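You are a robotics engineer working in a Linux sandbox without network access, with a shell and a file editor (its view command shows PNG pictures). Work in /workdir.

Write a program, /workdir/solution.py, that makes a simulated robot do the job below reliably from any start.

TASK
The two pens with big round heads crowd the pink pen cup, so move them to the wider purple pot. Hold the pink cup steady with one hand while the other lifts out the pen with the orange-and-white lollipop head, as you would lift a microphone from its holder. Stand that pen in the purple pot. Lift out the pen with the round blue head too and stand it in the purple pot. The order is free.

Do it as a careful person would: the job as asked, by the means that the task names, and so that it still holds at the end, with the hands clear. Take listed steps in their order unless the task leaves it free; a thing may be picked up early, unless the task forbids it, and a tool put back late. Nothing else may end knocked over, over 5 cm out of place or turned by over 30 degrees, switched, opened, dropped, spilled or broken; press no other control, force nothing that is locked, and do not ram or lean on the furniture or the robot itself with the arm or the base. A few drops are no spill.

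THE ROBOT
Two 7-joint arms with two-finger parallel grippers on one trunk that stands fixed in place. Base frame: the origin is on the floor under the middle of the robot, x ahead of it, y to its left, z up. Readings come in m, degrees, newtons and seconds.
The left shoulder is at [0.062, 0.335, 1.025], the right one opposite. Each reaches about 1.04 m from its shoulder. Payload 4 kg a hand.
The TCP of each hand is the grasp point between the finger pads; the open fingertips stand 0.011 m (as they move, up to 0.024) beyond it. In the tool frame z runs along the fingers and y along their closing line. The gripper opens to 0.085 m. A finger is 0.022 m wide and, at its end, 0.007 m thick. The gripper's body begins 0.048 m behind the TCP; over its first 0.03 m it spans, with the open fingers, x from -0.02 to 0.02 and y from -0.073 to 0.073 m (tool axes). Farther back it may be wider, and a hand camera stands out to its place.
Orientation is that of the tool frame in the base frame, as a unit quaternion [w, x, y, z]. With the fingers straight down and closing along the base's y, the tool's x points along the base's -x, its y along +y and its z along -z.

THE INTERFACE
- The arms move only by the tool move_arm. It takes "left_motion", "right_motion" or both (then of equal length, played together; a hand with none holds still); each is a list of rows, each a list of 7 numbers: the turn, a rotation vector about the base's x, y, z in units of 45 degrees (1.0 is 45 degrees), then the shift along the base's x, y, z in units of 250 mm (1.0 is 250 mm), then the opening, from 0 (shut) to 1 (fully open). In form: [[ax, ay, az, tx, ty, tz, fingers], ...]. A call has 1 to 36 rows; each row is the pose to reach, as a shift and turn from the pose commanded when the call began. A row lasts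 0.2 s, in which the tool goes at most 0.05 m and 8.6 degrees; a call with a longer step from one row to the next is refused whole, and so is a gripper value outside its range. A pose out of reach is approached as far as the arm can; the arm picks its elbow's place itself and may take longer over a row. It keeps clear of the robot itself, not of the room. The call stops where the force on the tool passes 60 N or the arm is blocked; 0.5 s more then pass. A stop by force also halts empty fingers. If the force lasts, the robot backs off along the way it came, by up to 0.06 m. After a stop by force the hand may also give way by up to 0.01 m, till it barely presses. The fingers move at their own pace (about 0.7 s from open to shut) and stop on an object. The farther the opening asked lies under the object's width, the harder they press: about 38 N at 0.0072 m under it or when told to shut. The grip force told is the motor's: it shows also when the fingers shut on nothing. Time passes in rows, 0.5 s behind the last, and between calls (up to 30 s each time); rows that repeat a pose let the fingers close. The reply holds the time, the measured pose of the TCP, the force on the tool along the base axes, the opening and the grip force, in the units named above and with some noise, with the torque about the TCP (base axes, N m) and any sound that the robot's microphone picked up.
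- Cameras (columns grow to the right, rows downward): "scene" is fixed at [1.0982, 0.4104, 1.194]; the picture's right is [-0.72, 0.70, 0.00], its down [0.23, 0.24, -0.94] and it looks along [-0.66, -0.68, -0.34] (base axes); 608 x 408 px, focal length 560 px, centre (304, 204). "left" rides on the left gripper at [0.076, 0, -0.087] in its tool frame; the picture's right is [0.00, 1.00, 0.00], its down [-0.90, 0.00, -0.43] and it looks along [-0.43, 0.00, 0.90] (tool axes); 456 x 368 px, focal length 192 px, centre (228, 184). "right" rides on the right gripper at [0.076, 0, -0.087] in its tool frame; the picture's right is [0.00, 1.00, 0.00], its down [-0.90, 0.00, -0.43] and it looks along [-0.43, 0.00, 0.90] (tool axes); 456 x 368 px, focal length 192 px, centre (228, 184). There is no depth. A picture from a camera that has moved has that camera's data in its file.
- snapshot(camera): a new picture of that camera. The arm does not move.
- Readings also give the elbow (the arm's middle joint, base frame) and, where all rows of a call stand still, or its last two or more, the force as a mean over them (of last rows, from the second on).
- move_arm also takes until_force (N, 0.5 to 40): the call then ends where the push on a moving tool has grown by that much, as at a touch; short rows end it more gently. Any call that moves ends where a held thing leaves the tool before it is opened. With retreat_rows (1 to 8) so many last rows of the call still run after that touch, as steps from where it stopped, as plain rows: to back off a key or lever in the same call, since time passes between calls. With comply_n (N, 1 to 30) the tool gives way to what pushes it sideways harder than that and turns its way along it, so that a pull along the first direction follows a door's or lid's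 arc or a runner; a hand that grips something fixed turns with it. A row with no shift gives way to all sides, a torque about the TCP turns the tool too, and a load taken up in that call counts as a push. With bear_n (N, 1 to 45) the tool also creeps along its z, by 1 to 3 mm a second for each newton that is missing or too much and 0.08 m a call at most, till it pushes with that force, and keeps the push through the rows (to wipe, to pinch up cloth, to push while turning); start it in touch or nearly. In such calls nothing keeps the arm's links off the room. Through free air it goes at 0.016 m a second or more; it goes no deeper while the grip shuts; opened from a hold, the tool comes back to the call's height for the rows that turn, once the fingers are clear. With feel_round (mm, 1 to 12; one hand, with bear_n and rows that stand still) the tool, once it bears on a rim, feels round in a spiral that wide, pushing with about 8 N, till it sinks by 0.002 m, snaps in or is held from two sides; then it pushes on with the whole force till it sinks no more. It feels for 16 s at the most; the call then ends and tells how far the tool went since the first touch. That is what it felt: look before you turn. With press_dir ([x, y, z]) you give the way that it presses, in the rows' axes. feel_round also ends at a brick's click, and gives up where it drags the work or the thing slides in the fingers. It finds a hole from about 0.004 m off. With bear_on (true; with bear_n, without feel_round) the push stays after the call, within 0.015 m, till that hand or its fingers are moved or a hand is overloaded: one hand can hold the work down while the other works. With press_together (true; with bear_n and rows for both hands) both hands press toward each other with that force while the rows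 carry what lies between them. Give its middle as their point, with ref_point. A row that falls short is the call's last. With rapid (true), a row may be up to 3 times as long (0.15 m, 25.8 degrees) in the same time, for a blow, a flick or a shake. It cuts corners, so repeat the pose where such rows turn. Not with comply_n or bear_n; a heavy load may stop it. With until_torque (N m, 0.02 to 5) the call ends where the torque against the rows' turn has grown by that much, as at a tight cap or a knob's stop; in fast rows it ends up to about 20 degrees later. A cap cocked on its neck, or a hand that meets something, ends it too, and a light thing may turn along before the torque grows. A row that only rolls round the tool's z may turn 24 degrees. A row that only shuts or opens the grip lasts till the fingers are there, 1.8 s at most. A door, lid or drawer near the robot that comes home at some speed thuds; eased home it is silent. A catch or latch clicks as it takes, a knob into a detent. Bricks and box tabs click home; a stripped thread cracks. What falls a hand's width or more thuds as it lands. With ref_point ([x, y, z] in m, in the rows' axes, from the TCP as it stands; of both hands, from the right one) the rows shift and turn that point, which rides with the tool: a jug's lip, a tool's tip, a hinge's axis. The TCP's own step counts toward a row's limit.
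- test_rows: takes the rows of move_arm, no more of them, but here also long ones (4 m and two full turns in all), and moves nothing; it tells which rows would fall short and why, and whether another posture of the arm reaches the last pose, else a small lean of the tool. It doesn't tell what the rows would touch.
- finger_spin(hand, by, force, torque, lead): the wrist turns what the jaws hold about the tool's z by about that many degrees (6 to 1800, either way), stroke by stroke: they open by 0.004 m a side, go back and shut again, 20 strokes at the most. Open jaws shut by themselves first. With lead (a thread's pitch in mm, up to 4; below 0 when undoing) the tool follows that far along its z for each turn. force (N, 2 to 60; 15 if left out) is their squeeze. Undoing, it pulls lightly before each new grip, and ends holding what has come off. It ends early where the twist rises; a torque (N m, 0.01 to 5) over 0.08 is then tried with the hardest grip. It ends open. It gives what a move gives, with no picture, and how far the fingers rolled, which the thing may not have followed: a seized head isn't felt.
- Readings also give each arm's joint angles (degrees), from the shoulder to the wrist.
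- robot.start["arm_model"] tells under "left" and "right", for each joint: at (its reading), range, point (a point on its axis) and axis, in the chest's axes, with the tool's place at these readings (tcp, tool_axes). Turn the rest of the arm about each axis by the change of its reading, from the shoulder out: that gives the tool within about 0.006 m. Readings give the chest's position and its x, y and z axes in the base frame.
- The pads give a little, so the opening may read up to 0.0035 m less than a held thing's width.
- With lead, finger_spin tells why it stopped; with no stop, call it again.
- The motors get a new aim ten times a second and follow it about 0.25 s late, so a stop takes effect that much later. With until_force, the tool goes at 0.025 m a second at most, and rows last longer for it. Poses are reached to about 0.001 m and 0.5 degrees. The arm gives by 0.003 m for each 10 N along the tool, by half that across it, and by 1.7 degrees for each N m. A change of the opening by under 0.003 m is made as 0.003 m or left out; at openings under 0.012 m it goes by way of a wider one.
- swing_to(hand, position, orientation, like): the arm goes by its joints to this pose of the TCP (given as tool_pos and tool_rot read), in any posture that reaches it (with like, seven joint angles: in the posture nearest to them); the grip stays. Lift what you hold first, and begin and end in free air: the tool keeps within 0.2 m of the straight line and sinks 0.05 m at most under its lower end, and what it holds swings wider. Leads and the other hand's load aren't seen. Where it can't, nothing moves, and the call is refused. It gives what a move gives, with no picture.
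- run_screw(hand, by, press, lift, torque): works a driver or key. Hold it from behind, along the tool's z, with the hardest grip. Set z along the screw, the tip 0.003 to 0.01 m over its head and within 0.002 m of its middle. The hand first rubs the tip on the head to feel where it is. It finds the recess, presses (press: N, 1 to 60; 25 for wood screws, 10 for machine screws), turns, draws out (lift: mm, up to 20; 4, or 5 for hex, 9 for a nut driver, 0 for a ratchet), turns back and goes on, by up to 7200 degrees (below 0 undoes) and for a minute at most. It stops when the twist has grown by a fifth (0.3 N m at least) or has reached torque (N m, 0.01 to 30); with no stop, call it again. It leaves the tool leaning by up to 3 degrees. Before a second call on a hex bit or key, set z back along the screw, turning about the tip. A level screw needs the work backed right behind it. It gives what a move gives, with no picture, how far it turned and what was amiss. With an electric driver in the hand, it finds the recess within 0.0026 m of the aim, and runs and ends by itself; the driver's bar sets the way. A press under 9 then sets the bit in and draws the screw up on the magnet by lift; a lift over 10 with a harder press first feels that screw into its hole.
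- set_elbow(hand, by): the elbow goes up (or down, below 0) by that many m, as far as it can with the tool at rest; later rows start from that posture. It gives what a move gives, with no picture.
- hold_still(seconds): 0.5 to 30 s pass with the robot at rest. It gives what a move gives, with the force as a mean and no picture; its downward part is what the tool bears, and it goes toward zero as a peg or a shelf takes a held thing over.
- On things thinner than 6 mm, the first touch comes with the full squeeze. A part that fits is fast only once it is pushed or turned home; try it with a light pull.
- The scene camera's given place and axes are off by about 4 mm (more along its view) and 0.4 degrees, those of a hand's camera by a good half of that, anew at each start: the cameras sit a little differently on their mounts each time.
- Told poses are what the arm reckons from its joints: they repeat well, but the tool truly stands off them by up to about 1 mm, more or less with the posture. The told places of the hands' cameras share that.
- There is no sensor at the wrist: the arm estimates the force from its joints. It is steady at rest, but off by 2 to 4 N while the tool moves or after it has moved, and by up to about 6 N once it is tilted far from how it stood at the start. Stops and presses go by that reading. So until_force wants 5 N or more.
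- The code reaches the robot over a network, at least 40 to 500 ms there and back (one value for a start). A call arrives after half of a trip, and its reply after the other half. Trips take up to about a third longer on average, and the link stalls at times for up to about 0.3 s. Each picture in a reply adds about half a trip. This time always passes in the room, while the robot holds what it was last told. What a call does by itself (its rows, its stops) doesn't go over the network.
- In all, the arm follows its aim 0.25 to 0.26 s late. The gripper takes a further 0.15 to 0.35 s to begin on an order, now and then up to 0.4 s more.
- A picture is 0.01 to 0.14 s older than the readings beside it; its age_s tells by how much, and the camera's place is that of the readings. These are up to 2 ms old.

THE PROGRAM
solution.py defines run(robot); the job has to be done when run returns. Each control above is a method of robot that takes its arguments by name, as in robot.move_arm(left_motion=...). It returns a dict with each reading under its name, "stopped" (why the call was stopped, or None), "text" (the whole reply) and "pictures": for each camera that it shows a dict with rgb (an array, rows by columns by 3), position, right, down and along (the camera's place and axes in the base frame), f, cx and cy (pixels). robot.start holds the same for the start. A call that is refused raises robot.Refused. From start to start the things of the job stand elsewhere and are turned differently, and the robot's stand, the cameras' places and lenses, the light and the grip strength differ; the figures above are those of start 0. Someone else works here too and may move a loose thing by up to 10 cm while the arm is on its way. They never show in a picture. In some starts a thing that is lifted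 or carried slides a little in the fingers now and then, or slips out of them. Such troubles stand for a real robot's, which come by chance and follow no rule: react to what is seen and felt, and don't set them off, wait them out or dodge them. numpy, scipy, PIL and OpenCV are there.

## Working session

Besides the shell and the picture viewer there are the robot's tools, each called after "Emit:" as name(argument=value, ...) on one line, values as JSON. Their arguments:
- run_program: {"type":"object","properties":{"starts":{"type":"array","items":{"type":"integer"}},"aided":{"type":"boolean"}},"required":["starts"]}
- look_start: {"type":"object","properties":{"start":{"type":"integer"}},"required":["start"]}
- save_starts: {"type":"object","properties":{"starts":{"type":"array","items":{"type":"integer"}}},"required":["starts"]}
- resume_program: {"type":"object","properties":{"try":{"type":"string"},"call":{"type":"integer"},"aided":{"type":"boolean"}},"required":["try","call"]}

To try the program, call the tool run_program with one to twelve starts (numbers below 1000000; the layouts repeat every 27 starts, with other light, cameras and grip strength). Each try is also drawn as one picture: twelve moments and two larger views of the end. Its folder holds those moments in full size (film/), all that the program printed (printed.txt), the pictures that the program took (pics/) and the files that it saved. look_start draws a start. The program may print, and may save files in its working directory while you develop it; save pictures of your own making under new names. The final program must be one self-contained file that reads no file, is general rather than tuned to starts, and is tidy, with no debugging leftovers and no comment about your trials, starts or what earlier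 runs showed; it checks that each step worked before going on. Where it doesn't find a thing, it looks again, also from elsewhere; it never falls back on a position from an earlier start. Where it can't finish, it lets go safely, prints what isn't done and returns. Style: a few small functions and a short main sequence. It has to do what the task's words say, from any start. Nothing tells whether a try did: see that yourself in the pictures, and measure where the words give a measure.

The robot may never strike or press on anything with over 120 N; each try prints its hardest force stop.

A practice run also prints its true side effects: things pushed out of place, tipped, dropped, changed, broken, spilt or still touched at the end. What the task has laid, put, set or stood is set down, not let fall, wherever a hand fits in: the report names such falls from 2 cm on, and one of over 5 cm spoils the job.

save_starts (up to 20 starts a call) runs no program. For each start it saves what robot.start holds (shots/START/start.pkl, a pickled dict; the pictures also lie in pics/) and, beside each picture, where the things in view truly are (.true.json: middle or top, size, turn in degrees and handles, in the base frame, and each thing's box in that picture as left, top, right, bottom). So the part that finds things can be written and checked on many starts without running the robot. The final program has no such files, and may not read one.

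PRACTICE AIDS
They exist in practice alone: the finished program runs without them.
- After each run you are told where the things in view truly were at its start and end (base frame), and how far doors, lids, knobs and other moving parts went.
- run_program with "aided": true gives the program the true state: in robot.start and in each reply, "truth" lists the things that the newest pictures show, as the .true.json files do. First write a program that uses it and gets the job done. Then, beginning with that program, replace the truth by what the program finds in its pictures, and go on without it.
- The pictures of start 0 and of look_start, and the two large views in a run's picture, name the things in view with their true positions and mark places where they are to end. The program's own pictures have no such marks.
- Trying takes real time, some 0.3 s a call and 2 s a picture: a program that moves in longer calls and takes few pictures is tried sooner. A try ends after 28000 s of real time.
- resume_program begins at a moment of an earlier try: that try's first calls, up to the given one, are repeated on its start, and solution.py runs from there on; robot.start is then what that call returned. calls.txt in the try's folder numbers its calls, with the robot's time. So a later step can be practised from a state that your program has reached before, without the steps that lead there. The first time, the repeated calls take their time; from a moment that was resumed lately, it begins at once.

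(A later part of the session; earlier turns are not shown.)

```bash
cd /workdir && ls && cat mk.sh && cat src/e_task.py
```

```text
clean.py
clean_m.py
ed.py
final_v1.py
geo.py
kin.py
lib0.py
m1.txt
m2.txt
mk.sh
mock.py
mock_m.py
pics
plan.txt
postures.pkl
rel.py
runs
shots
show.py
solution.py
src
src_old
src_v2
src_v3
st.py
start0
t1.py
t2.py
t3.py
t4.py
tcal.py
tcol.py
tplan.py
tr.py
tsim.py
tvis.py
cd /workdir; cat src/a_head.py src/b_plan.py src/d_vision.py src/c_arm.py src/e_task.py > clean.py
if [ "$1" = clean ]; then cp clean.py solution.py; else cat clean.py src/x_debug.py $1 > solution.py; fi
python3 -c "import solution"; wc -l clean.py
# ---------------------------------------------------------------- the desk

class Desk:
    """What was last seen: the vessels' feet, the big pens' heads and feet, the thin pens' tops over the cup."""

    def __init__(self):
        self.vessels, self.pens, self.thin_pens = {}, {}, []

    def things(self, *but):
        cup = self.vessels[CUP]
        return ([vessel_balls(vessel, foot) for vessel, foot in self.vessels.items() if vessel not in but]
                + [pen_balls(*ends, pen.radius) for pen, ends in self.pens.items() if pen not in but]
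                + [pen_balls(cup + top, cup, SHAFT_RADIUS) for top in self.thin_pens])

    def stands_in(self, pen, vessel):
        if pen not in self.pens:
            return False
        head, foot = self.pens[pen] - self.vessels[vessel]
        return head[2] > vessel.height + 0.02 and length((head + foot)[:2] / 2) < vessel.radius

    def see_vessel(self, views, vessel, near, span):
        foot, fit = fit_vessel(views, vessel, near, span)
        if fit < 0.2:
            return False
        for pen in self.pens:
            if self.stands_in(pen, vessel):
                self.pens[pen] += foot - self.vessels[vessel]
        self.vessels[vessel] = foot
        return True

    def see_pens(self, views, near):
        for pen in PENS:
            if pen in self.pens and length((self.pens[pen][0] - near)[:2]) > 0.1:
                continue
            self.pens.pop(pen, None)
            head, fit = fit_ball(views, pen.colour, pen.radius, at_height(near, DESK + 0.09), [0.2, 0.2, 0.08])
            foot, seen = fit_shaft(views, pen, head, list(self.vessels.values()))
            if fit > 0.25 and seen > 0:
                self.pens[pen] = np.array([head, foot])
        cup = self.vessels[CUP]
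        if length((cup - near)[:2]) < 0.06:
            fits = [fit_ball(views, colour, SHAFT_RADIUS, cup + 0.15 * UP, [0.05, 0.05, 0.01])
                    for colour in THIN_PEN_COLOURS]
            self.thin_pens = [top - cup for top, fit in fits if fit > 0.15]


def make_room(right, point):
    """Take the right hand aside, so that the left one can get to the point."""
    right.face(min(point, right.other.pos, key=lambda place: place[1]), 0.26)


def look(left, right, desk, point):
    """Look at a point with both hands and note what stands round it; gives the vessels seen."""
    make_room(right, point)
    left.face(point, 0.1)
    right.face(point, 0.15)
    views = [left.picture(), right.picture()]
    seen = [vessel for vessel in (CUP, POT) if desk.see_vessel(views, vessel, point, 0.2)]
    if len(desk.vessels) == 2:
        desk.see_pens(views, point)
    return seen


def look_into(left, right, desk, vessel):
    """Look at a vessel from close by, following it if it was moved."""
    for shift in np.vstack([np.zeros((2, 3)), circle(0.04, 3)]):
        point = desk.vessels[vessel] + shift
        if vessel in look(left, right, desk, point) and length(desk.vessels[vessel] - point) < 0.05:
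            return
    raise Trouble(f"the {vessel.name} is not to be seen")


def look_round(left, right, desk, found):
    """Look over the desk, place by place, till found() holds."""
    for x, y in ((0.78, 0), (0.62, 0.1), (0.9, 0.1), (0.9, -0.15), (0.62, -0.15), (0.78, 0.28), (0.78, -0.3)):
        if not found():
            with contextlib.suppress(Trouble):
                look(left, right, desk, np.array([x, y, DESK]))
    return found()


def find_vessels(left, right, desk):
    """Find the cup and the pot from where the hands are, or else by looking round."""
    views = [left.picture(), right.picture()]
    for vessel in (CUP, POT):
        desk.see_vessel(views, vessel, np.array([0.8, 0, DESK]), 0.35)
    check(look_round(left, right, desk, lambda: len(desk.vessels) == 2), "the cup or the pot is not to be seen")


def find_pen(left, right, desk, pen):
    """Get a close look at a pen, in the cup or wherever it has gone."""
    desk.pens.pop(pen, None)
    look_into(left, right, desk, CUP)
    if not desk.stands_in(pen, CUP):
        check(look_round(left, right, desk, lambda: pen in desk.pens), f"the {pen.name} is not to be seen")
        look(left, right, desk, desk.pens[pen][0])
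        check(pen in desk.pens, f"the {pen.name} is not where it seemed")


# ---------------------------------------------------------------- steps

def hold_cup(right, desk):
    """Close the right hand lightly round the cup, after a last look that it still stands there."""
    cup, rots = desk.vessels[CUP], aims(range(20, 111, 5), (12, 18))
    grips = at_height(cup, HOLD_HEIGHT) - 0.006 * rots[..., 2]
    rot, stops = right.choose(rots, [grips - 0.065 * rots[..., 2], grips], OPEN, desk.things(CUP))
    right.travel(rot, stops)
    seen = desk.see_vessel([right.other.picture(), right.picture()], CUP, cup, 0.12)
    check(seen and length(desk.vessels[CUP] - cup) < 0.008, "the cup has moved")
    right.move(stops[1] + desk.vessels[CUP] - cup, step=0.015)
    for margin in (0.005, -0.004):
        right.go(gap=CUP.radius + CUP.foot_radius + margin)
    check(right.holding, "the cup is not between the fingers")


def plan_grip(left, desk, pen, gap):
    """Tool turn and stops that take a pen by its head, with the hand across the shaft, and lift it straight up."""
    head, foot = desk.pens[pen]
    lying = head[2] < HOLD_HEIGHT
    dips, rolls = (range(-10, 51, 12), range(-45, 46, 15)) if lying else ((0, 12, 22, 32, 42), (-15, 0, 15))
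    rots = tilt_to(head - foot) @ aims(range(-180, 180, 10), dips, rolls)
    rots = rots[rots[:, 2, 2] < 0]
    grips = at_height(head, max(head[2], DESK + 0.02)) - HEAD_DEPTH * rots[..., 2]
    backs = -0.045 * rots[..., 2]
    stops = [at_height(grips + backs, LOOK_HEIGHT), grips + backs, grips + backs / 3, grips,
             at_height(grips, LOOK_HEIGHT if lying else CARRY_HEIGHT)]
    return left.choose(rots, stops, gap, desk.things(pen))


def lift_pen(left, desk, pen):
    """Come up to a pen's head, mend the aim by a close look, grip and lift."""
    (head, foot), gap = desk.pens[pen], 2 * pen.radius + 0.012
    rot, stops = plan_grip(left, desk, pen, gap)
    _, before, _, grip, lifted = stops
    left.travel(rot, stops, gap)
    left.move(before)
    view = left.picture()
    seen, fit = fit_ball([view], pen.colour, pen.radius, head, [0.02, 0.02, 0.004])
    sight = unit(seen - view.position)
    shift = seen - head - sight * (sight @ (seen - head))  # one picture tells little along the line of sight
    check(fit > 0.25 and length(shift) < 0.008, f"the {pen.name} has moved")
    left.touch(grip + shift, 0.005)
    left.go(gap=2 * pen.radius - 0.009)
    check(left.holding and abs(left.gap - 2 * pen.radius) < 0.004, f"the {pen.name} is not gripped well")
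    left.load = Load(pen, (foot - head) @ rot, left.pos, rot)
    del desk.pens[pen]
    left.move(lifted, step=0.02)


def plan_standing(left, desk, pen):
    """Tool turn and stops that stand the held pen in the pot, a little aslant, clear of the rim and the other pen."""
    leans = np.array([tilt_to(UP + side) for side in circle(SLANT, 12)])
    spins = Rotation.from_rotvec(np.outer(range(0, 360, 10), UP), degrees=True).as_matrix()
    rots = (leans[:, None] @ spins @ tilt_to(-left.load.shaft).T).reshape(-1, 3, 3)
    rots, spots = rots[rots[:, 0, 2] > 0], np.vstack([np.zeros(3), circle(0.017, 8)])
    rots, feet = np.repeat(rots, len(spots), 0), desk.vessels[POT] + 0.004 * UP + np.tile(spots, (len(rots), 1))
    heads, others, costs = feet - rots @ left.load.shaft, np.vstack(desk.things()), 0
    for points, doubt in zip(np.linspace(feet, heads, 12), np.linspace(0.007, 0.002, 12)):
        apart = points[:, None] - others[:, :3]
        gaps_on_the_way_down = np.hypot(length(apart[..., :2]), np.maximum(apart[..., 2], 0)) - others[:, 3]
        costs = np.maximum(costs, 2 * np.exp((SHAFT_RADIUS - gaps_on_the_way_down.min(1)) / doubt))
    grips = heads - HEAD_DEPTH * rots[..., 2]
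    stops = [at_height(grips, CARRY_HEIGHT), grips + 0.06 * UP, grips, drawn_back(grips, rots)]
    return left.choose(rots, stops, 2 * pen.radius + 0.016, desk.things(), costs)


def carry_to_pot(left, right, desk, pen):
    """Bring the held pen over the pot, and see from two sides where the pot stands and how the pen hangs."""
    pot = desk.vessels[POT]
    make_room(right, pot)
    left.travel(*plan_standing(left, desk, pen))
    right.face(pot, 0.18)
    views = [right.picture()]
    with contextlib.suppress(Trouble):  # part of the way round also gives a second view
        right.face(pot, 0.18, from_elsewhere=True)
    views.append(right.picture())
    check(left.holding, f"the {pen.name} slipped out")
    head = left.pos + HEAD_DEPTH * left.rot[:, 2]
    foot = fit_shaft(views, pen, head, [head + left.rot @ left.load.shaft])[0]
    left.load = left.load._replace(shaft=(foot - head) @ left.rot)
    check(desk.see_vessel(views, POT, pot, 0.15) and length(desk.vessels[POT] - pot) < 0.02, "the pot has moved")


def stand_pen(left, right, desk, pen):
    """Lower the pen to the rim, make sure of the pot, go on till the pen stands, and let go."""
    pot = desk.vessels[POT]
    rot, stops = plan_standing(left, desk, pen)
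    _, _, grip, _ = stops
    left.travel(rot, stops)
    left.move(grip + (POT.height + 0.015) * UP, step=0.02)
    seen = desk.see_vessel([right.picture()], POT, pot, 0.15)
    check(seen and length(desk.vessels[POT] - pot) < 0.01, "the pot has moved")
    left.move(grip + 0.025 * UP, step=0.015)
    left.touch(grip - 0.01 * UP, 0.03)
    check(left.holding, f"the {pen.name} slipped out")
    left.withdraw()


def move_pen(left, right, desk, pen):
    """Take a pen to the pot from wherever it is: the cup, the desk, or already the hand."""
    if not left.load:
        find_pen(left, right, desk, pen)
        if desk.stands_in(pen, POT):
            return
        if desk.stands_in(pen, CUP):
            hold_cup(right, desk)
            lift_pen(left, desk, pen)
            right.withdraw()
        else:
            make_room(right, desk.pens[pen][0])
            lift_pen(left, desk, pen)
    carry_to_pot(left, right, desk, pen)
    stand_pen(left, right, desk, pen)
    look_into(left, right, desk, POT)


def stand_back(left, right):
    """Bring both hands clear; a pen that is safely gripped stays in the hand."""
    left.go()
    if left.load and left.holding:
        left.go(at_height(left.pos, CARRY_HEIGHT), step=0.02)
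    else:
        left.load = None
    for arm in (left, right):
        if arm.pos[2] < LOOK_HEIGHT - 0.01:
            arm.withdraw()


def put_back(left, right):
    """Set the held pen down where it was taken."""
    _, _, pos, rot = left.load
    with contextlib.suppress(Trouble):
        make_room(right, pos)
        left.travel(rot, np.array([pos + 0.18 * UP, pos]))
    left.go(pos, rot, step=0.004, until_force=7)
    left.withdraw()


def finish(left, right, desk):
    """End with empty hands well clear of the things, and tell what is not done."""
    if left.load:
        put_back(left, right)
    with contextlib.suppress(Trouble):
        make_room(right, left.pos)
        left.face(left.pos, 0.08)
    for pen in PENS:
        if not desk.stands_in(pen, POT):
            print(f"Not done: the {pen.name} does not stand in the {POT.name}.")


def run(robot):
    left, right, desk = Arm(robot, "left"), Arm(robot, "right"), Desk()
    left.other, right.other = right, left
    for pen in PENS * ATTEMPTS:
        try:
            if len(desk.vessels) < 2:
                right.unfold()
                left.unfold()
                find_vessels(left, right, desk)
            if not desk.stands_in(pen, POT):
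                move_pen(left, right, desk, left.load.pen if left.load else pen)
        except Trouble as trouble:
            print("Trouble:", trouble)
            stand_back(left, right)
    finish(left, right, desk)
```

```bash
cd /workdir && cat src/a_head.py src/c_arm.py
```

```text
"""Move the two big-headed pens from the pink cup to the purple pot.

The right hand holds the cup while the left hand takes each pen by its head.
All places come from the hand cameras. Lengths are in m, angles in degrees.
"""
import contextlib
import itertools
from collections import namedtuple

import cv2
import numpy as np
from scipy.ndimage import map_coordinates
from scipy.spatial.transform import Rotation

Vessel = namedtuple("Vessel", "name colour foot_radius radius height")
Pen = namedtuple("Pen", "name colour shaft_colour radius length")  # length from the head's centre
Load = namedtuple("Load", "pen shaft pos rot")  # the shaft in the tool frame, and the pose in which it was gripped
Postures = namedtuple("Postures", "angles tcp rot elbow centres jacobian")
CUP = Vessel("pink cup", "pink", 0.0245, 0.0305, 0.109)
POT = Vessel("purple pot", "purple", 0.04, 0.04, 0.098)
PENS = (Pen("lollipop pen", "orange", "yellow", 0.0165, 0.1535), Pen("blue pen", "blue", "blue", 0.014, 0.156))
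THIN_PEN_COLOURS, SHAFT_RADIUS = ("lilac", "black"), 0.0048
# Hue, its tolerance, and the chroma that counts in full, in the plane (log R/G, log B/G).
COLOURS = {"pink": (42, 38, 0.17), "purple": (68, 25, 0.4), "lilac": (68, 22, 0.3),
           "blue": (142, 30, 0.6), "orange": (-28, 40, 0.2), "yellow": (-77, 25, 0.5)}
UP = np.array([0.0, 0.0, 1.0])
DESK, HOLD_HEIGHT, LOOK_HEIGHT, CARRY_HEIGHT = 0.73, 0.795, 0.97, 1.07

ATTEMPTS, OPEN = 5, 0.085
HEAD_DEPTH = 0.011  # a gripped head's centre lies this far beyond the TCP
SLANT = 0.25  # a pen is stood with this slope off the vertical, so that it tips the planned way
# Working postures: elbow low and outward, hand camera on top and facing the desk.
READY = {"left": np.array([-12.0, 54.0, -99.0, 108.0, 95.0, 86.0, -93.0]),
         "right": np.array([-55.0, 46.0, -76.0, 104.0, 33.0, 21.0, 19.0])}
EASY_AIM = {"left": (-20, 30, 0), "right": (80, 12, 0)}
LEG = {"left": 0.06, "right": 0.3}  # longest move between two checks of the elbow; the left one runs near the bed
ARM_RADII = np.array([0.06, 0.06, 0.085, 0.06, 0.06, 0.065, 0.05, 0.085, 0.08])
# Edges of the open gripper's right half as its camera sees them (tool frame, mm).
GRIPPER_EDGES = [[(11, 48.4, 6.4), (11, 41.5, 6.4)], [(11, 41.5, 6.4), (-8, 42.7, 9.1)],
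                 [(-11, 42.8, 6.6), (-11, 43.8, -26.2)], [(13.5, 34.1, -43.4), (13.5, 23, -56.7)],
                 [(14.5, 14.6, -53.3), (14.5, 14.5, -51)], [(14.5, 14.5, -51), (14.5, 7.5, -51)],
                 [(14.5, 7.5, -51), (14.5, 0.4, -52.9)]]
# Boxes (two corners) that the arms keep out of, wherever the robot stands at the desk.
BED = [[0.185, -2, 1.435], [2, 2, 3]]
ROOM = [[[0.185, 0.55, 0], [2, 2, 3]],             # shelves
        [[0.15, -2, 0], [2, -0.79, 3]],            # wardrobe
        [[0.52, -2, 0], [2, 2, 0.755]],            # desk
        [[-0.2, -0.5, 0], [0.18, 0.5, 0.78]],      # trunk
        [[-0.1, -0.04, 0], [-0.02, 0.04, 3]],      # mast
        [[-0.1, -0.08, 1.48], [0.07, 0.08, 3]],    # head
        [[0, 0.27, 0], [0.12, 0.4, 1.09]],         # shoulders
        [[0, -0.4, 0], [0.12, -0.27, 1.09]]]
ON_THE_DESK = [[[0.52, -2, 0], [2, 2, 0.92]], [[0.95, -2, 0], [2, 2, 3]]]
# Balls (centre and radius) so large that they serve as planes.
DESK_TOP, MONITOR = np.array([[0.8, 0, DESK - 1000, 1000]]), np.array([[1001.08, 0, 1, 1000]])


class Trouble(Exception):
    """A step did not work."""


def check(condition, complaint):
    if not condition:
        raise Trouble(complaint)


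# ---------------------------------------------------------------- geometry

def length(v):
    return np.linalg.norm(v, axis=-1)


def unit(v):
    return v / length(v)[..., None]


def at_height(points, height):
    return points * [1, 1, 0] + height * UP


def aim(angles):
    """Tool axes for (yaw, dip, roll); at zero the fingers point ahead and the camera is on top."""
    return Rotation.from_euler("ZYX", angles, degrees=True).as_matrix() @ [[0, 0, 1], [0, -1, 0], [1, 0, 0]]


def aims(yaws, dips, rolls=(0,)):
    return aim(list(itertools.product(yaws, dips, rolls)))


def turn_between(first, second):
    return Rotation.from_matrix(second @ np.swapaxes(first, -1, -2)).as_rotvec()


def part_way(pos, rot, end_pos, end_rot, share):
    return pos + share * (end_pos - pos), Rotation.from_rotvec(share * turn_between(rot, end_rot)).as_matrix() @ rot


def tilt_to(direction):
    """The smallest turn that takes the vertical to a direction."""
    return Rotation.align_vectors([direction], [UP])[0].as_matrix()


def drawn_back(pos, rot):
    return pos - 0.065 * rot[..., 2] + 0.015 * UP


def box_distance(points, boxes):
    """Signed distance from each point to the nearest of the boxes."""
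    boxes = np.asarray(boxes, float)
    past = np.abs(points[..., None, :] - boxes.mean(1)) - np.abs(boxes[:, 1] - boxes[:, 0]) / 2
    return (length(np.maximum(past, 0)) + np.minimum(past.max(-1), 0)).min(-1)


def circle(radius, count):
    angle = np.arange(count) * 2 * np.pi / count
    return radius * np.stack([np.cos(angle), np.sin(angle), 0 * angle], 1)


def balls(centres, radius):
    centres = np.reshape(centres, (-1, 3))
    return np.column_stack([centres, np.full(len(centres), radius)])


def pen_balls(head, foot, radius):
    return np.vstack([balls(head, radius), balls(np.linspace(head, foot, 24), SHAFT_RADIUS)])


def vessel_balls(vessel, foot):
    return balls([foot + circle(vessel.radius, 24) + share * vessel.height * UP for share in (0.4, 0.7, 1)], 0.002)


def hand_boxes(gap):
    """Boxes in the tool frame round a hand with this opening."""
    side = gap / 2
    tip = np.sqrt(0.057 ** 2 - (side - 0.006) ** 2) - 0.033
    jaw = np.array([[(-0.011, side, tip - 0.04), (0.011, side + 0.009, tip)],
                    [(-0.02, side + 0.002, -0.05), (0.02, side + 0.032, tip - 0.036)],
                    [(-0.02, 0, -0.1), (0.02, max(0.066, side + 0.031), -0.045)]])
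    body = [[(-0.04, -0.04, -0.22), (0.04, 0.04, -0.095)], [(-0.045, -0.045, -0.34), (0.045, 0.045, -0.22)],
            [(-0.056, -0.02, -0.118), (0.097, 0.02, -0.08)], [(0.03, -0.046, -0.16), (0.08, 0.046, -0.135)]]
    return np.concatenate([jaw, jaw * [1, -1, 1], body])


def crowding(stops, rot, boxes, things):
    """A cost that rises steeply as the hand, at any of its stops, comes near things made of balls."""
    gaps = [(box_distance((thing[:, :3] - stops[:, None]) @ rot, boxes) - thing[:, 3]).min() for thing in things]
    return np.exp(-np.array(gaps) / 0.005).sum()


# ---------------------------------------------------------------- arms

class Arm:
    """One arm, with its latest readings."""

    def __init__(self, robot, side):
        self.robot, self.side, self.other = robot, side, None
        self.model = robot.start["arm_model"][side]
        self.limits = np.array(self.model["range"]) + [2, -2]
        self.chest = np.array(robot.start["chest position"])
        self.asked, self.load, self.mount_errors = OPEN, None, []
        self.read(robot.start)

    def read(self, reply):
        self.pos = np.array(reply[f"{self.side}_tool_pos"])
        self.rot = Rotation.from_quat(np.roll(reply[f"{self.side}_tool_rot"], -1)).as_matrix()
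        self.angles = np.array(reply[f"{self.side}_joint angles"])
        self.now = self.at(self.angles)
        self.gap = reply[f"{self.side}_opening"]
        self.holding = reply[f"{self.side}_finger_force"] > 4

    def order(self, control, **arguments):
        """Call one of the robot's controls; gives the reason if it was stopped."""
        try:
            reply = control(**arguments)
        except self.robot.Refused as refusal:
            return f"refused: {refusal}"
        self.read(reply)
        self.other.read(reply)
        return reply["stopped"]

    def at(self, angles):
        return kinematics(self.model, self.chest, np.atleast_2d(angles))

    def hand_balls(self):
        shares = np.array(list(itertools.product((0, 0.5, 1), repeat=3)))
        points = np.array([low + shares * (high - low) for low, high in hand_boxes(self.gap)])
        return balls(self.pos + points @ self.rot.T, 0.004)

    def picture(self):
        view = View(self.robot.snapshot(camera=self.side)["pictures"][self.side])
        if self.gap > OPEN - 0.001:
            self.mount_errors.append(mount_error(view, self.pos, self.rot))
        view.position += self.rot @ np.median(self.mount_errors or [np.zeros(3)], 0)
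        return view

    def go(self, pos=None, rot=None, gap=None, step=0.025, **options):
        """Go straight toward a pose and opening; gives the reason if the move was stopped."""
        shift = np.zeros(3) if pos is None else pos - self.pos
        turn = np.zeros(3) if rot is None else np.degrees(turn_between(self.rot, rot))
        self.asked = self.asked if gap is None else gap
        count = min(36, int(max(length(shift) / step, length(turn) / 7)) + 1)
        rows = [[*(turn * i / count / 45), *(shift * i / count / 0.25), self.asked / OPEN]
                for i in range(1, count + 1)]
        return self.order(self.robot.move_arm, **{f"{self.side}_motion": rows}, **options)

    def move(self, pos, rot=None, gap=None, step=0.025):
        stopped = self.go(pos, rot, gap, step)
        check(not stopped and length(self.pos - pos) < 0.008, stopped or f"the {self.side} arm fell short")

    def touch(self, pos, slack):
        """Go slowly to pos, or till something is touched within slack of it."""
        self.go(pos, step=0.004, until_force=7)
        check(length(self.pos - pos) < slack, f"the {self.side} hand met something too early")

    def withdraw(self):
        """Open a little, draw back along the fingers and rise over the things on the desk."""
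        self.load = None
        self.go(gap=min(OPEN, self.gap + 0.016))
        self.go(drawn_back(self.pos, self.rot), step=0.015)
        self.go(at_height(self.pos, max(self.pos[2], LOOK_HEIGHT)))

    def unfold(self):
        """Swing to the working posture in short pieces."""
        path = way_to_ready(self)
        for a, b in zip(path, path[1:]):
            for angles in np.linspace(a, b, int(np.ceil(np.abs(b - a).max() / 50)) + 1)[1:]:
                posture = self.at(angles)
                quat = np.roll(Rotation.from_matrix(posture.rot[0]).as_quat(), 1)
                stopped = self.order(self.robot.swing_to, hand=self.side, position=posture.tcp[0].tolist(),
                                     orientation=quat.tolist(), like=angles.tolist())
                check(not stopped, stopped)

    def best_way(self, rots, stops, costs):
        """Of some ways, the one that suits the arm best, the elbow's rise for it, and whether it is free."""
        postures = swivels(self)
        way, elbow = np.transpose(list(np.ndindex(len(rots), len(postures.angles))))
        rises = postures.elbow[elbow, 2] - postures.elbow[0, 2]
        least = ease_on_the_way(self, postures.angles[elbow], rots[way], stops[:, way])
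        best = np.argmin(costs[way] + 0.1 * np.abs(rises) - 2 * np.minimum(least, 0.03) + 10 * (least <= 0))
        return way[best], rises[best], least[best] > 0

    def choose(self, rots, stops, gap, things, costs=0):
        """Of many tool turns, each with its stops, the handiest one that is clear of the things."""
        stops, boxes, things = np.array(stops), hand_boxes(gap), things + [self.other.hand_balls(), DESK_TOP, MONITOR]
        costs = costs + 0.1 * length(turn_between(aim(EASY_AIM[self.side]), rots)) ** 2
        order = np.argsort(costs)[:900]
        costs[order] += [crowding(stops[:, i], rots[i], boxes, things) for i in order]
        order = sorted(order[costs[order] < 6], key=costs.item)
        for first in range(0, len(order), 30):
            some = order[first:first + 30]
            way, _, is_free = self.best_way(rots[some], stops[:, some], costs[some])
            if is_free:
                return rots[some[way]], stops[:, some[way]]
        raise Trouble(f"no free way for the {self.side} hand")

    def travel(self, rot, stops, gap=None):
        """Go to the first of the stops leg by leg, setting the elbow to suit the rest of the way."""
        distance = max(length(stops[0] - self.pos), 0.15 * length(turn_between(self.rot, rot)))
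        for remaining in range(int(distance / LEG[self.side]) + 1, 0, -1):
            _, rise, _ = self.best_way(rot[None], stops[:, None], np.zeros(1))
            if rise:
                self.order(self.robot.set_elbow, hand=self.side, by=float(rise))
            self.move(*part_way(self.pos, self.rot, stops[0], rot, 1 / remaining), gap)

    def face(self, point, distance, from_elsewhere=False):
        """Hover at a distance from a point, with the camera on it."""
        rots = aims(range(-90, 111, 10), (0, 12, 20, 30))
        ways = unit(at_height(rots[..., 2], 0))
        sameness = np.maximum(ways @ unit(at_height(self.rot[:, 2], 0)) - 0.78, 0)
        places = at_height(point - distance * ways, LOOK_HEIGHT)
        wide_berth = self.other.hand_balls() + [0, 0, 0, 0.015]
        self.travel(*self.choose(rots, [places], OPEN, [wide_berth], 2 * sameness * from_elsewhere), OPEN)
```

```bash
cd /workdir && cat src/b_plan.py && cat mock.py && cat src/x_debug.py && ls runs | tail -30
```

```text
# ---------------------------------------------------------------- postures

def kinematics(model, chest, angles):
    """For rows of joint angles: the TCP, the tool axes, the centres of balls round the arm, the Jacobian."""
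    turn, shift, joints, axes = np.tile(np.eye(3), (len(angles), 1, 1)), chest, [], []
    changes = ((angles - model["at"]).T[..., None] * np.array(model["axis"])[:, None]).reshape(-1, 3)
    changes = Rotation.from_rotvec(changes, degrees=True).as_matrix().reshape(7, -1, 3, 3)
    for axis, point, change in zip(model["axis"], model["point"], changes):
        joints.append(turn @ point + shift)
        axes.append(turn @ axis)
        turn = turn @ change
        shift = joints[-1] - turn @ point
    tcp, rot = turn @ model["tcp"] + shift, turn @ np.transpose(model["tool_axes"])
    shoulder, elbow, wrist = joints[1::2]
    centres = ([shoulder + t * (elbow - shoulder) for t in (0.5, 0.75, 1)]
               + [elbow + t * (wrist - elbow) for t in (0.33, 0.67, 1)]
               + [tcp + rot @ p for p in ([0, 0, -0.22], [0.02, 0, -0.13], [0, 0, -0.04])])
    jacobian = np.dstack([np.cross(axes, tcp - joints), axes]).transpose(1, 2, 0)
    return Postures(angles, tcp, rot, elbow, np.stack(centres, 1), jacobian)


def room_to_spare(centres, boxes, other_arm):
    """Per ball of an arm, the gap to the room, the other arm and (for the hand) its own upper arm."""
    def gap(a, b, radii):
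        return (length(a[:, :, None] - b[:, None]) - radii).min(-1) - 0.02
    spare = np.minimum(box_distance(centres, boxes), gap(centres, other_arm, ARM_RADII))
    spare[:, 6:] = np.minimum(spare[:, 6:], gap(centres[:, 6:], centres[:, :3], ARM_RADII[:3]))
    return spare - ARM_RADII


def ease(arm, postures):
    """Per posture, the arm's gap to the room; it also falls near a joint's limit or a singular posture."""
    room = room_to_spare(postures.centres, [BED] + ROOM, arm.other.now.centres)[:, :6].min(1)
    play = np.minimum(postures.angles - arm.limits[:, 0], arm.limits[:, 1] - postures.angles).min(1) + 1
    agility = np.linalg.svd(postures.jacobian, compute_uv=False)[:, -1] - 0.033
    return np.min([room, play / 400, agility], 0)


def swivels(arm):
    """The arm's posture, and those that it gets to by raising or lowering the elbow with the tool at rest."""
    found, least = [arm.angles], min(0, *ease(arm, arm.now))
    for sign in (1, -1):
        posture = arm.now
        for count in range(1, 25):
            both = arm.at(posture.angles + np.outer([4, -4], np.linalg.svd(posture.jacobian[0])[2][-1]))
            posture = arm.at(both.angles[np.argmax(sign * both.elbow[:, 2])])
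            if np.ptp(both.elbow[:, 2]) < 0.003 or ease(arm, posture)[0] < least:
                break
            if count % 4 == 0:
                found.append(posture.angles[0])
    return arm.at(found)


def ease_on_the_way(arm, angles, rots, stops):
    """For many straight ways through stops, the arm's least ease; -1 where it falls short."""
    posture, least = arm.at(angles), np.ones(len(rots))
    pos, rot = posture.tcp, posture.rot
    for stop in stops:
        for remaining in range(12, 0, -1):
            pos, rot = part_way(pos, rot, stop, rots, 1 / remaining)
            free = np.ones((len(rots), 7))
            for _ in range(2):  # the second pass leaves out the joints that came to their limits
                miss = np.hstack([pos - posture.tcp, turn_between(posture.rot, rot)])[..., None]
                back = posture.jacobian.swapaxes(1, 2) * free[..., None]
                change = back @ np.linalg.solve(posture.jacobian @ back + 1e-5 * np.eye(6), miss)
                wanted = posture.angles + np.degrees(change[..., 0])
                posture = arm.at(np.clip(wanted, *arm.limits.T))
                free = posture.angles == wanted
            least = np.minimum(least, np.where(length(pos - posture.tcp) < 0.002, ease(arm, posture), -1))
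    return least - min(0, *ease(arm, arm.now))


def joint_path(start, goal, limits, is_free, rng):
    """Waypoints from start to goal by two random trees that grow together, or None."""
    slack = np.array([120, 25, 150, 30, 40, 40, 10])
    low = np.maximum(np.minimum(start, goal) - slack, limits[:, 0])
    high = np.minimum(np.maximum(start, goal) + slack, limits[:, 1])
    weight = np.array([1, 2, 0.6, 0.6, 0.2, 0.3, 0.1])
    trees = [[[start]], [[goal]]]

    def nearest(tree, posture):
        ends = np.array([branch[-1] for branch in tree])
        return tree[length((ends - posture) * weight).argmin()]

    for turn in range(3000):
        side, sample = turn % 2, rng.uniform(low, high)
        branch = nearest(trees[side], sample)
        new = branch[-1] + rng.uniform(0.1, 0.6) * (sample - branch[-1])
        if is_free(branch[-1], new):
            trees[side].append(branch + [new])
            first, second = nearest(trees[0], new), nearest(trees[1], new)
            if is_free(first[-1], second[-1]):
                return straightened(first + second[::-1], is_free, rng)
    return None


def straightened(path, is_free, rng):
    """Drop waypoints, or draw them toward their neighbours, as long as the way stays free."""
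    for _ in range(300):
        if len(path) < 3:
            break
        i = rng.integers(1, len(path) - 1)
        before, after = path[i - 1], path[i + 1]
        drawn = path[i] + rng.random(7) ** 2 * ((before + after) / 2 - path[i])
        if is_free(before, after):
            del path[i]
        elif is_free(before, drawn) and is_free(drawn, after):
            path[i] = drawn
    return path


def way_to_ready(arm):
    """Joint waypoints to the working posture, or to its twin with the shoulder turned over."""
    rng = np.random.default_rng(0)
    bed, elbow = np.array(BED, float), arm.now.elbow[0]
    under = bed[0, 2] - elbow[2]
    if under < 0.05:  # an elbow this high stands in front of the bed
        bed[0, 0] = max(bed[0, 0], elbow[0] + np.sqrt(0.05 ** 2 - max(under, 0) ** 2))

    def spare(angles):
        return room_to_spare(arm.at(angles).centres, [bed] + ROOM + ON_THE_DESK, arm.other.now.centres)

    def is_free(a, b):
        return spare(np.linspace(a, b, int(np.abs(b - a).max() / 2) + 2)).min() > 0

    start = arm.angles
    for _ in range(40):  # first back straight away from whatever is close
        if spare(start).min() > 0.002:
            break
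        steps = start + 1.5 * unit(rng.normal(size=(400, 7)) * [1, 1, 1, 1, 0, 0, 0])
        start = steps[np.square(np.minimum(spare(steps) - 0.01, 0)).sum(1).argmin()]
    goal = READY[arm.side]
    twin = goal * [1, -1, 1, 1, 1, 1, 1] + [180, 0, 180, 0, 0, 0, 0]
    twin_will_do = arm.side == "right" and start[1] < -10
    for posture in (twin, goal) if twin_will_do else (goal, twin):
        path = joint_path(start, posture, arm.limits + [4, -4], is_free, rng)
        if path:
            return [arm.angles] + path
    raise Trouble(f"no free way for the {arm.side} arm")


"""Kinematic stand-in for the robot, with perfect seeing, to count planning failures."""
import pickle,sys,time,importlib.util
import numpy as np
from scipy.spatial.transform import Rotation
exec(open('clean.py').read())
np.set_printoptions(precision=3,suppress=True,linewidth=200)
D=pickle.load(open('postures.pkl','rb'))
def eul(R): return np.round(Rotation.from_matrix(R @ np.array([[0, 0, 1], [0, -1, 0], [1, 0, 0]])).as_euler('ZYX', degrees=True)).astype(int)
class Mock:
    class Refused(Exception): pass
    def __init__(s,d):
        s.d=d;s.q={h:np.array(d[h+'_joint angles']) for h in READY};s.gap={h:OPEN for h in READY};s.f={h:0 for h in READY};s.held=None;s.worst=1;s.n=0;s.ne=0;s.notes=[]
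        s.start={**d,**s.reply()}
    def at(s,h,q): k=kinematics(s.d['arm_model'][h],np.array(s.d['chest position']),np.atleast_2d(q));return k.tcp,k.rot,k.centres,k.jacobian
    def reply(s,stopped=None):
        r={'stopped':stopped}
        for h in READY:
            p,R,B,_=s.at(h,s.q[h]);r.update({h+'_tool_pos':p[0],h+'_tool_rot':np.roll(Rotation.from_matrix(R[0]).as_quat(),1),h+'_joint angles':s.q[h],h+'_elbow':B[0,2],h+'_opening':s.gap[h],h+'_finger_force':s.f[h]})
        return r
    def swing_to(s,hand,position,orientation,like): s.q[hand]=np.array(like);s.carry();return s.reply()
    def set_elbow(s,hand,by):
        s.ne+=1;q=s.q[hand];z0=s.at(hand,q)[2][0,2,2];lim=np.array(s.d['arm_model'][hand]['range'])
        for _ in range(300):
            b=q+np.outer([.5,-.5],np.linalg.svd(s.at(hand,q)[3][0])[2][-1]);z=np.sign(by)*(s.at(hand,b)[2][:,2,2]-z0)
            if z.max()>abs(by) or (np.clip(b[z.argmax()],*lim.T)!=b[z.argmax()]).any(): break
            q=b[z.argmax()]
        s.q[hand]=q;return s.reply()
    def carry(s):
        p,R=[x[0] for x in s.at('left',s.q['left'])[:2]]
        if s.held: W[s.held[0]]=p+s.held[1]@R.T
    def move_arm(s,left_motion=None,right_motion=None,**k):
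        s.n+=1;h='left' if left_motion else 'right';q=s.q[h];p0,R0=[x[0] for x in s.at(h,q)[:2]];lim=np.array(s.d['arm_model'][h]['range'])
        o='right' if left_motion else 'left';po,Ro=[x[0] for x in s.at(o,s.q[o])[:2]]
        sh=np.array(list(itertools.product((0,.5,1),repeat=3)));OH=balls(po+np.array([a+sh*(b-a) for a,b in hand_boxes(s.gap[o])])@Ro.T,0)
        for row in left_motion or right_motion:
            p,R=p0+.25*np.array(row[3:6]),Rotation.from_rotvec(np.array(row[:3])*45,degrees=True).as_matrix()@R0
            for rem in (3,2,1,1):
                P,M,B,J=[x[0] for x in s.at(h,q)];e=np.r_[p-P,turn_between(M,R)]
                w=q+np.degrees(J.T@np.linalg.solve(J@J.T+1e-5*np.eye(6),e))/rem;a=np.clip(w,*lim.T)
                if (a!=w).any(): e2=J@np.radians(w-a);J=J*(a==w);a=np.clip(a+np.degrees(J.T@np.linalg.solve(J@J.T+1e-5*np.eye(6),e2)),*lim.T)
                q=a
            c=s.d['cup'];cl={'room':(box_distance(B,[[[c[0]-.515,-2,1.438],[2,2,3]],[[c[0]-.515,c[1]+.68,0],[2,2,3]],[[.15,-2,0],[2,c[1]-.82,3]],[[c[0]+.39,-2,0],[2,2,1.04]]])-ARM_RADII*.75).min()}
            T={'hand':OH,**{k.name:pen_balls(*W[k],k.radius) for k in PENS if not(h=='left' and length(W[k][0]-P)<.07 or h=='left' and s.held and s.held[0]==k)},'pot':vessel_balls(POT,W[POT])}
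            for k,t in T.items(): cl[k]=(box_distance((t[:,:3]-P)@M,hand_boxes(s.gap[h]))-t[:,3]).min()
            if h=='left' and s.held:
                t=pen_balls(*(P+s.held[1]@M.T),s.held[0].radius);cl['held-hand']=(box_distance((t[:,:3]-po)@Ro,hand_boxes(s.gap[o]))-t[:,3]).min()
            k=min(cl,key=cl.get)
            if cl[k]<s.worst: s.worst=cl[k];s.what=(h[0],k,sys._getframe(3).f_code.co_name,sys._getframe(4).f_code.co_name)
            if length(e)>.02: break
        s.q[h]=q;g=row[6]*OPEN;s.gap[h],s.f[h]=g,0;s.carry()
        if h=='right' and g<.056: s.gap[h],s.f[h]=.056,30
        if h=='left':
            was=s.held;s.held=None
            for pen in PENS:
                if length(W[pen][0]-P)<.02 and g<2*pen.radius: s.held=(pen,(W[pen]-P)@M);s.gap[h],s.f[h]=2*pen.radius,30
            if was and not s.held:
                hd,ft=W[was[0]]
                if length((ft-W[POT])[:2])<.04:
                    u=unit(at_height(hd-ft,0));f=W[POT]-.035*u+.004*UP;W[was[0]]=np.array([f+was[0].length*unit(UP+.72*u),f])
        return s.reply()
Arm.picture=lambda s:None
W={}
def fit_vessel(v,k,near,span): return W[k].copy(),.6*(np.abs(W[k]-near)[:2].max()<span)
def fit_ball(v,c,r,near,spans):
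    p={'lilac':W[CUP]+[-.0233,.012,.158],'black':W[CUP]+[-.0045,.024,.147],**{k.colour:W[k][0] for k in PENS}}[c];return p.copy(),.6*(np.abs(p-near)[:2].max()<spans[0])
def fit_shaft(v,pen,head,l): return W[pen][1].copy(),.05
def trial(st,mode,seed):
    rng=np.random.default_rng(seed);d=D[st];W[CUP],W[POT]=at_height(d['cup'],DESK),at_height(d['pot'],DESK);front=W[CUP][0]-.17
    def dirn(): a=rng.uniform(0,7);return np.array([np.cos(a),np.sin(a),0])
    if mode=='moved':
        k=(CUP,POT)[rng.integers(2)];o=W[k]
        while True:
            W[k]=o+rng.uniform(.05,.1)*dirn()
            if length(W[CUP]-W[POT])>.085 and front+.045<W[k][0]<front+.5 and W[k][1]>d['cup'][1]-.1: break
    c=W[CUP]
    for pen,h,f in zip(PENS,([-.0211,-.0268,.1556],[.0239,-.0162,.16]),([.003,.003,.005],[.005,-.005,.005])): W[pen]=c+np.array([h,f])
    pen=PENS[rng.integers(2)];u=dirn()
    if mode=='lean': f=c-.019*u+.004*UP;W[pen]=np.array([f+pen.length*unit(UP+.42*u),f])
    if mode=='slid': f=c+[-.02,-.005,.004];W[PENS[1]]=np.array([c+[.036,-.007,.149],f])
    if mode=='desk':
        while True:
            h=W[(CUP,POT)[rng.integers(2)]]+rng.uniform(.06,.2)*dirn()+pen.radius*UP;f=at_height(h+pen.length*dirn(),DESK+.004);P=np.linspace(h,f,20)
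            if all(length((P-W[k])[:,:2]).min()>k.radius+.02 for k in(CUP,POT)) and front+.02<h[0]<front+.5: break
        W[pen]=np.array([h,f])
    info=f"cup{W[CUP][:2]} pot{W[POT][:2]}"+(f" {pen.name[:4]} {W[pen][:,:2].ravel()}" if mode in('desk','lean') else '')
    m=Mock(d);out=[];import traceback;globals()['print']=lambda *a:out.append((str(a[1])[:14]+' '+'>'.join(f.name for f in traceback.extract_tb(a[1].__traceback__)[2:-1])) if len(a)>1 else a[0]);t=time.time()
    try: run(m)
    finally: del globals()['print']
    ok=not any('Not done' in o for o in out)
    if not ok or out or m.worst<.002 or V: print(mode,st,seed,'ok' if ok else 'FAIL','TWIN'*bool(m.q['left'][1]<0),f'n{m.n} e{m.ne} worst {1000*m.worst:.0f} {m.what} {time.time()-t:.0f}s',info,sorted(set(o[:70] for o in out if 'Not done' not in o)),flush=True)
    return ok
if __name__=='__main__':
    V=len(sys.argv)>3;mode=sys.argv[1];L=eval(sys.argv[2]);K=list(D)
    r=[trial(s if s in D else K[s%len(K)],mode,s) for s in L];print(mode,sum(r),'of',len(r))


# ---- development wrapper
import pickle, time
np.set_printoptions(precision=3, suppress=True, linewidth=220)
SH, TR, LOG = [], {}, []
START0 = {'arm_model': {'left': {'at': [24.83, 23.54, -12.64, 78.6, 5.14, 78.49, 142.61], 'range': [[-175.0, 175.0], [-126.0, 126.0], [-175.0, 175.0], [2.0, 145.0], [-175.0, 175.0], [-117.0, 117.0], [-175.0, 175.0]], 'point': [[0.06, 0.33, -0.1284], [0.0623, 0.3349, 0.0], [0.1412, 0.3054, 0.1929], [0.2137, 0.265, 0.3863], [0.3719, 0.1356, 0.345], [0.4541, 0.0723, 0.3238], [0.4539, 0.0723, 0.1563]], 'axis': [[0.0, 0.0, -1.0], [0.42, 0.9075, 0.0], [0.3624, -0.1677, 0.9168], [0.5919, 0.8012, -0.0874], [0.7773, -0.5962, -0.2007], [0.6086, 0.7935, 0.0003], [-0.0008, 0.001, -1.0]], 'slides': [False, False, False, False, False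, False, False], 'tcp': [0.4538, 0.0725, 0.0143], 'tool_axes': [[-1.0, 0.0017, 0.0008], [0.0017, 1.0, 0.001], [-0.0008, 0.001, -1.0]]}, 'right': {'at': [-36.5, 37.46, -78.68, 90.04, 36.93, 83.02, 135.44], 'range': [[-175.0, 175.0], [-126.0, 126.0], [-175.0, 175.0], [2.0, 145.0], [-175.0, 175.0], [-117.0, 117.0], [-175.0, 175.0]], 'point': [[0.06, -0.33, -0.1284], [0.0568, -0.3343, 0.0], [0.1559, -0.4156, 0.167], [0.2555, -0.4877, 0.3378], [0.3998, -0.3388, 0.3166], [0.4747, -0.2649, 0.3039], [0.4748, -0.2646, 0.1364]], 'axis': [[0.0, 0.0, 1.0], [0.5949, 0.8038, 0.0], [-0.4889, 0.3618, -0.7938], [-0.5089, 0.6207, 0.5964], [-0.7082, -0.6958, 0.1199], [-0.7008, 0.7133, 0.0], [-0.0012, -0.0012, 1.0]], 'slides': [False, False, False, False, False, False, False], 'tcp': [0.475, -0.2644, -0.0056], 'tool_axes': [[-1.0, 0.0011, -0.0012], [0.0011, 1.0, 0.0012], [0.0012, 0.0012, -1.0]]}}, 'chest position': [-0.0001, -0.0, 1.0248]}
def _wrap(name):
    f = globals()[name]
    def g(views, *a):
        t = time.process_time(); r = f(views, *a)
        LOG.append(f"  {name} {getattr(a[0], 'name', a[0])} v{[v.n for v in views]} {r[0]} {r[1]:.3f} ({time.process_time()-t:.1f}s)")
        return r
    globals()[name] = g
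for _n in ('fit_vessel', 'fit_ball', 'fit_shaft'): _wrap(_n)
def _eul(R): return np.round(Rotation.from_matrix(R @ np.array([[0, 0, 1], [0, -1, 0], [1, 0, 0]])).as_euler('ZYX', degrees=True)).astype(int)
_choose = Arm.choose
def choose(self, rots, stops, gap, things, costs=0):
    t = time.process_time(); r = _choose(self, rots, stops, gap, things, costs)
    if len(stops) > 1:
        g = [int(1000 * (box_distance((th[:, :3] - r[1][:, None]) @ r[0], hand_boxes(gap)) - th[:, 3]).min()) for th in things + [self.other.hand_balls()]]
        LOG.append(f"  choose {self.side} n{len(rots)} {_eul(r[0])} gaps {g} ({time.process_time()-t:.1f}s)")
    return r
Arm.choose = choose
_picture = Arm.picture
def picture(self):
    v = _picture(self); v.n = len(SH) - 1
    SH[-1].update(pos=self.pos, rot=self.rot, gap=self.gap, position=v.position)
    return v
Arm.picture = picture
class Spy:
    def __init__(s, r): s.r = r; s.start = {**START0, **r.start}; s.Refused = r.Refused; s.note(r.start)
    def note(s, rep):
        for t in rep.get('truth') or []:
            if 'pen' in t['name']:
                o = TR.get(t['name'])
                if o and t['name'] in ('pen pot', 'pink pen cup', 'lilac pen', 'white pen') and length(np.subtract(o['centre'], t['centre'])) > .004:
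                    print('!!MOVED', len(LOG), t['name'], o['centre'], '->', t['centre'])
                TR[t['name']] = t
    def __getattr__(s, n):
        def call(**k):
            rep = getattr(s.r, n)(**k); s.note(rep)
            if n == 'snapshot':
                SH.append(dict(side=k['camera'], pic=rep['pictures'][k['camera']], truth=dict(TR)))
                LOG.append(f"snap {len(SH)-1} {k['camera']}")
            elif 'left_tool_pos' in rep:
                h = k.get('hand') or ('left' if 'left_motion' in k else 'right')
                R = Rotation.from_quat(np.roll(rep[h + '_tool_rot'], -1)).as_matrix()
                LOG.append(f"{rep['time']:.1f} {n[:5]} {h[0]} {np.array(rep[h+'_tool_pos'])} {_eul(R)} g{1000*rep[h+'_opening']:.1f} f{rep[h+'_finger_force']:.0f} F{np.round(rep[h+'_force']).astype(int)} el{np.round(rep[h+'_elbow'],2)} q{np.round(rep[h+'_joint angles']).astype(int)} {rep['stopped'] or ''} {rep.get('sound') or ''}")
                s.time = rep['time']
            return rep
        return call
_run = run
def run(robot):
    spy = Spy(robot)
    try: _run(spy)
    finally:
        if TR: print('END', [(n[:4], TR[n]['tilt'], np.round(1000 * (np.array(TR[n]['centre']) - TR['pen pot']['centre'])).astype(int).tolist()) for n in ('lollipop pen', 'blue topper pen')])
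        open('log.txt', 'w').write('\n'.join(LOG)); pickle.dump(SH, open('shots.pkl', 'wb'))
019_start320
019_start321
019_start322
019_start323
019_start324
019_start325
019_start326
019_start327
019_start328
019_start329
019_start330
020_start54007
020_start54008
020_start54009
020_start54010
020_start54012
020_start54013
020_start54014
020_start54015
020_start54016
020_start54017
020_start54018
020_start54020
021_start54016
021_start54018
022_start248
022_start318
022_start54012
022_start54016
023_start54016
```

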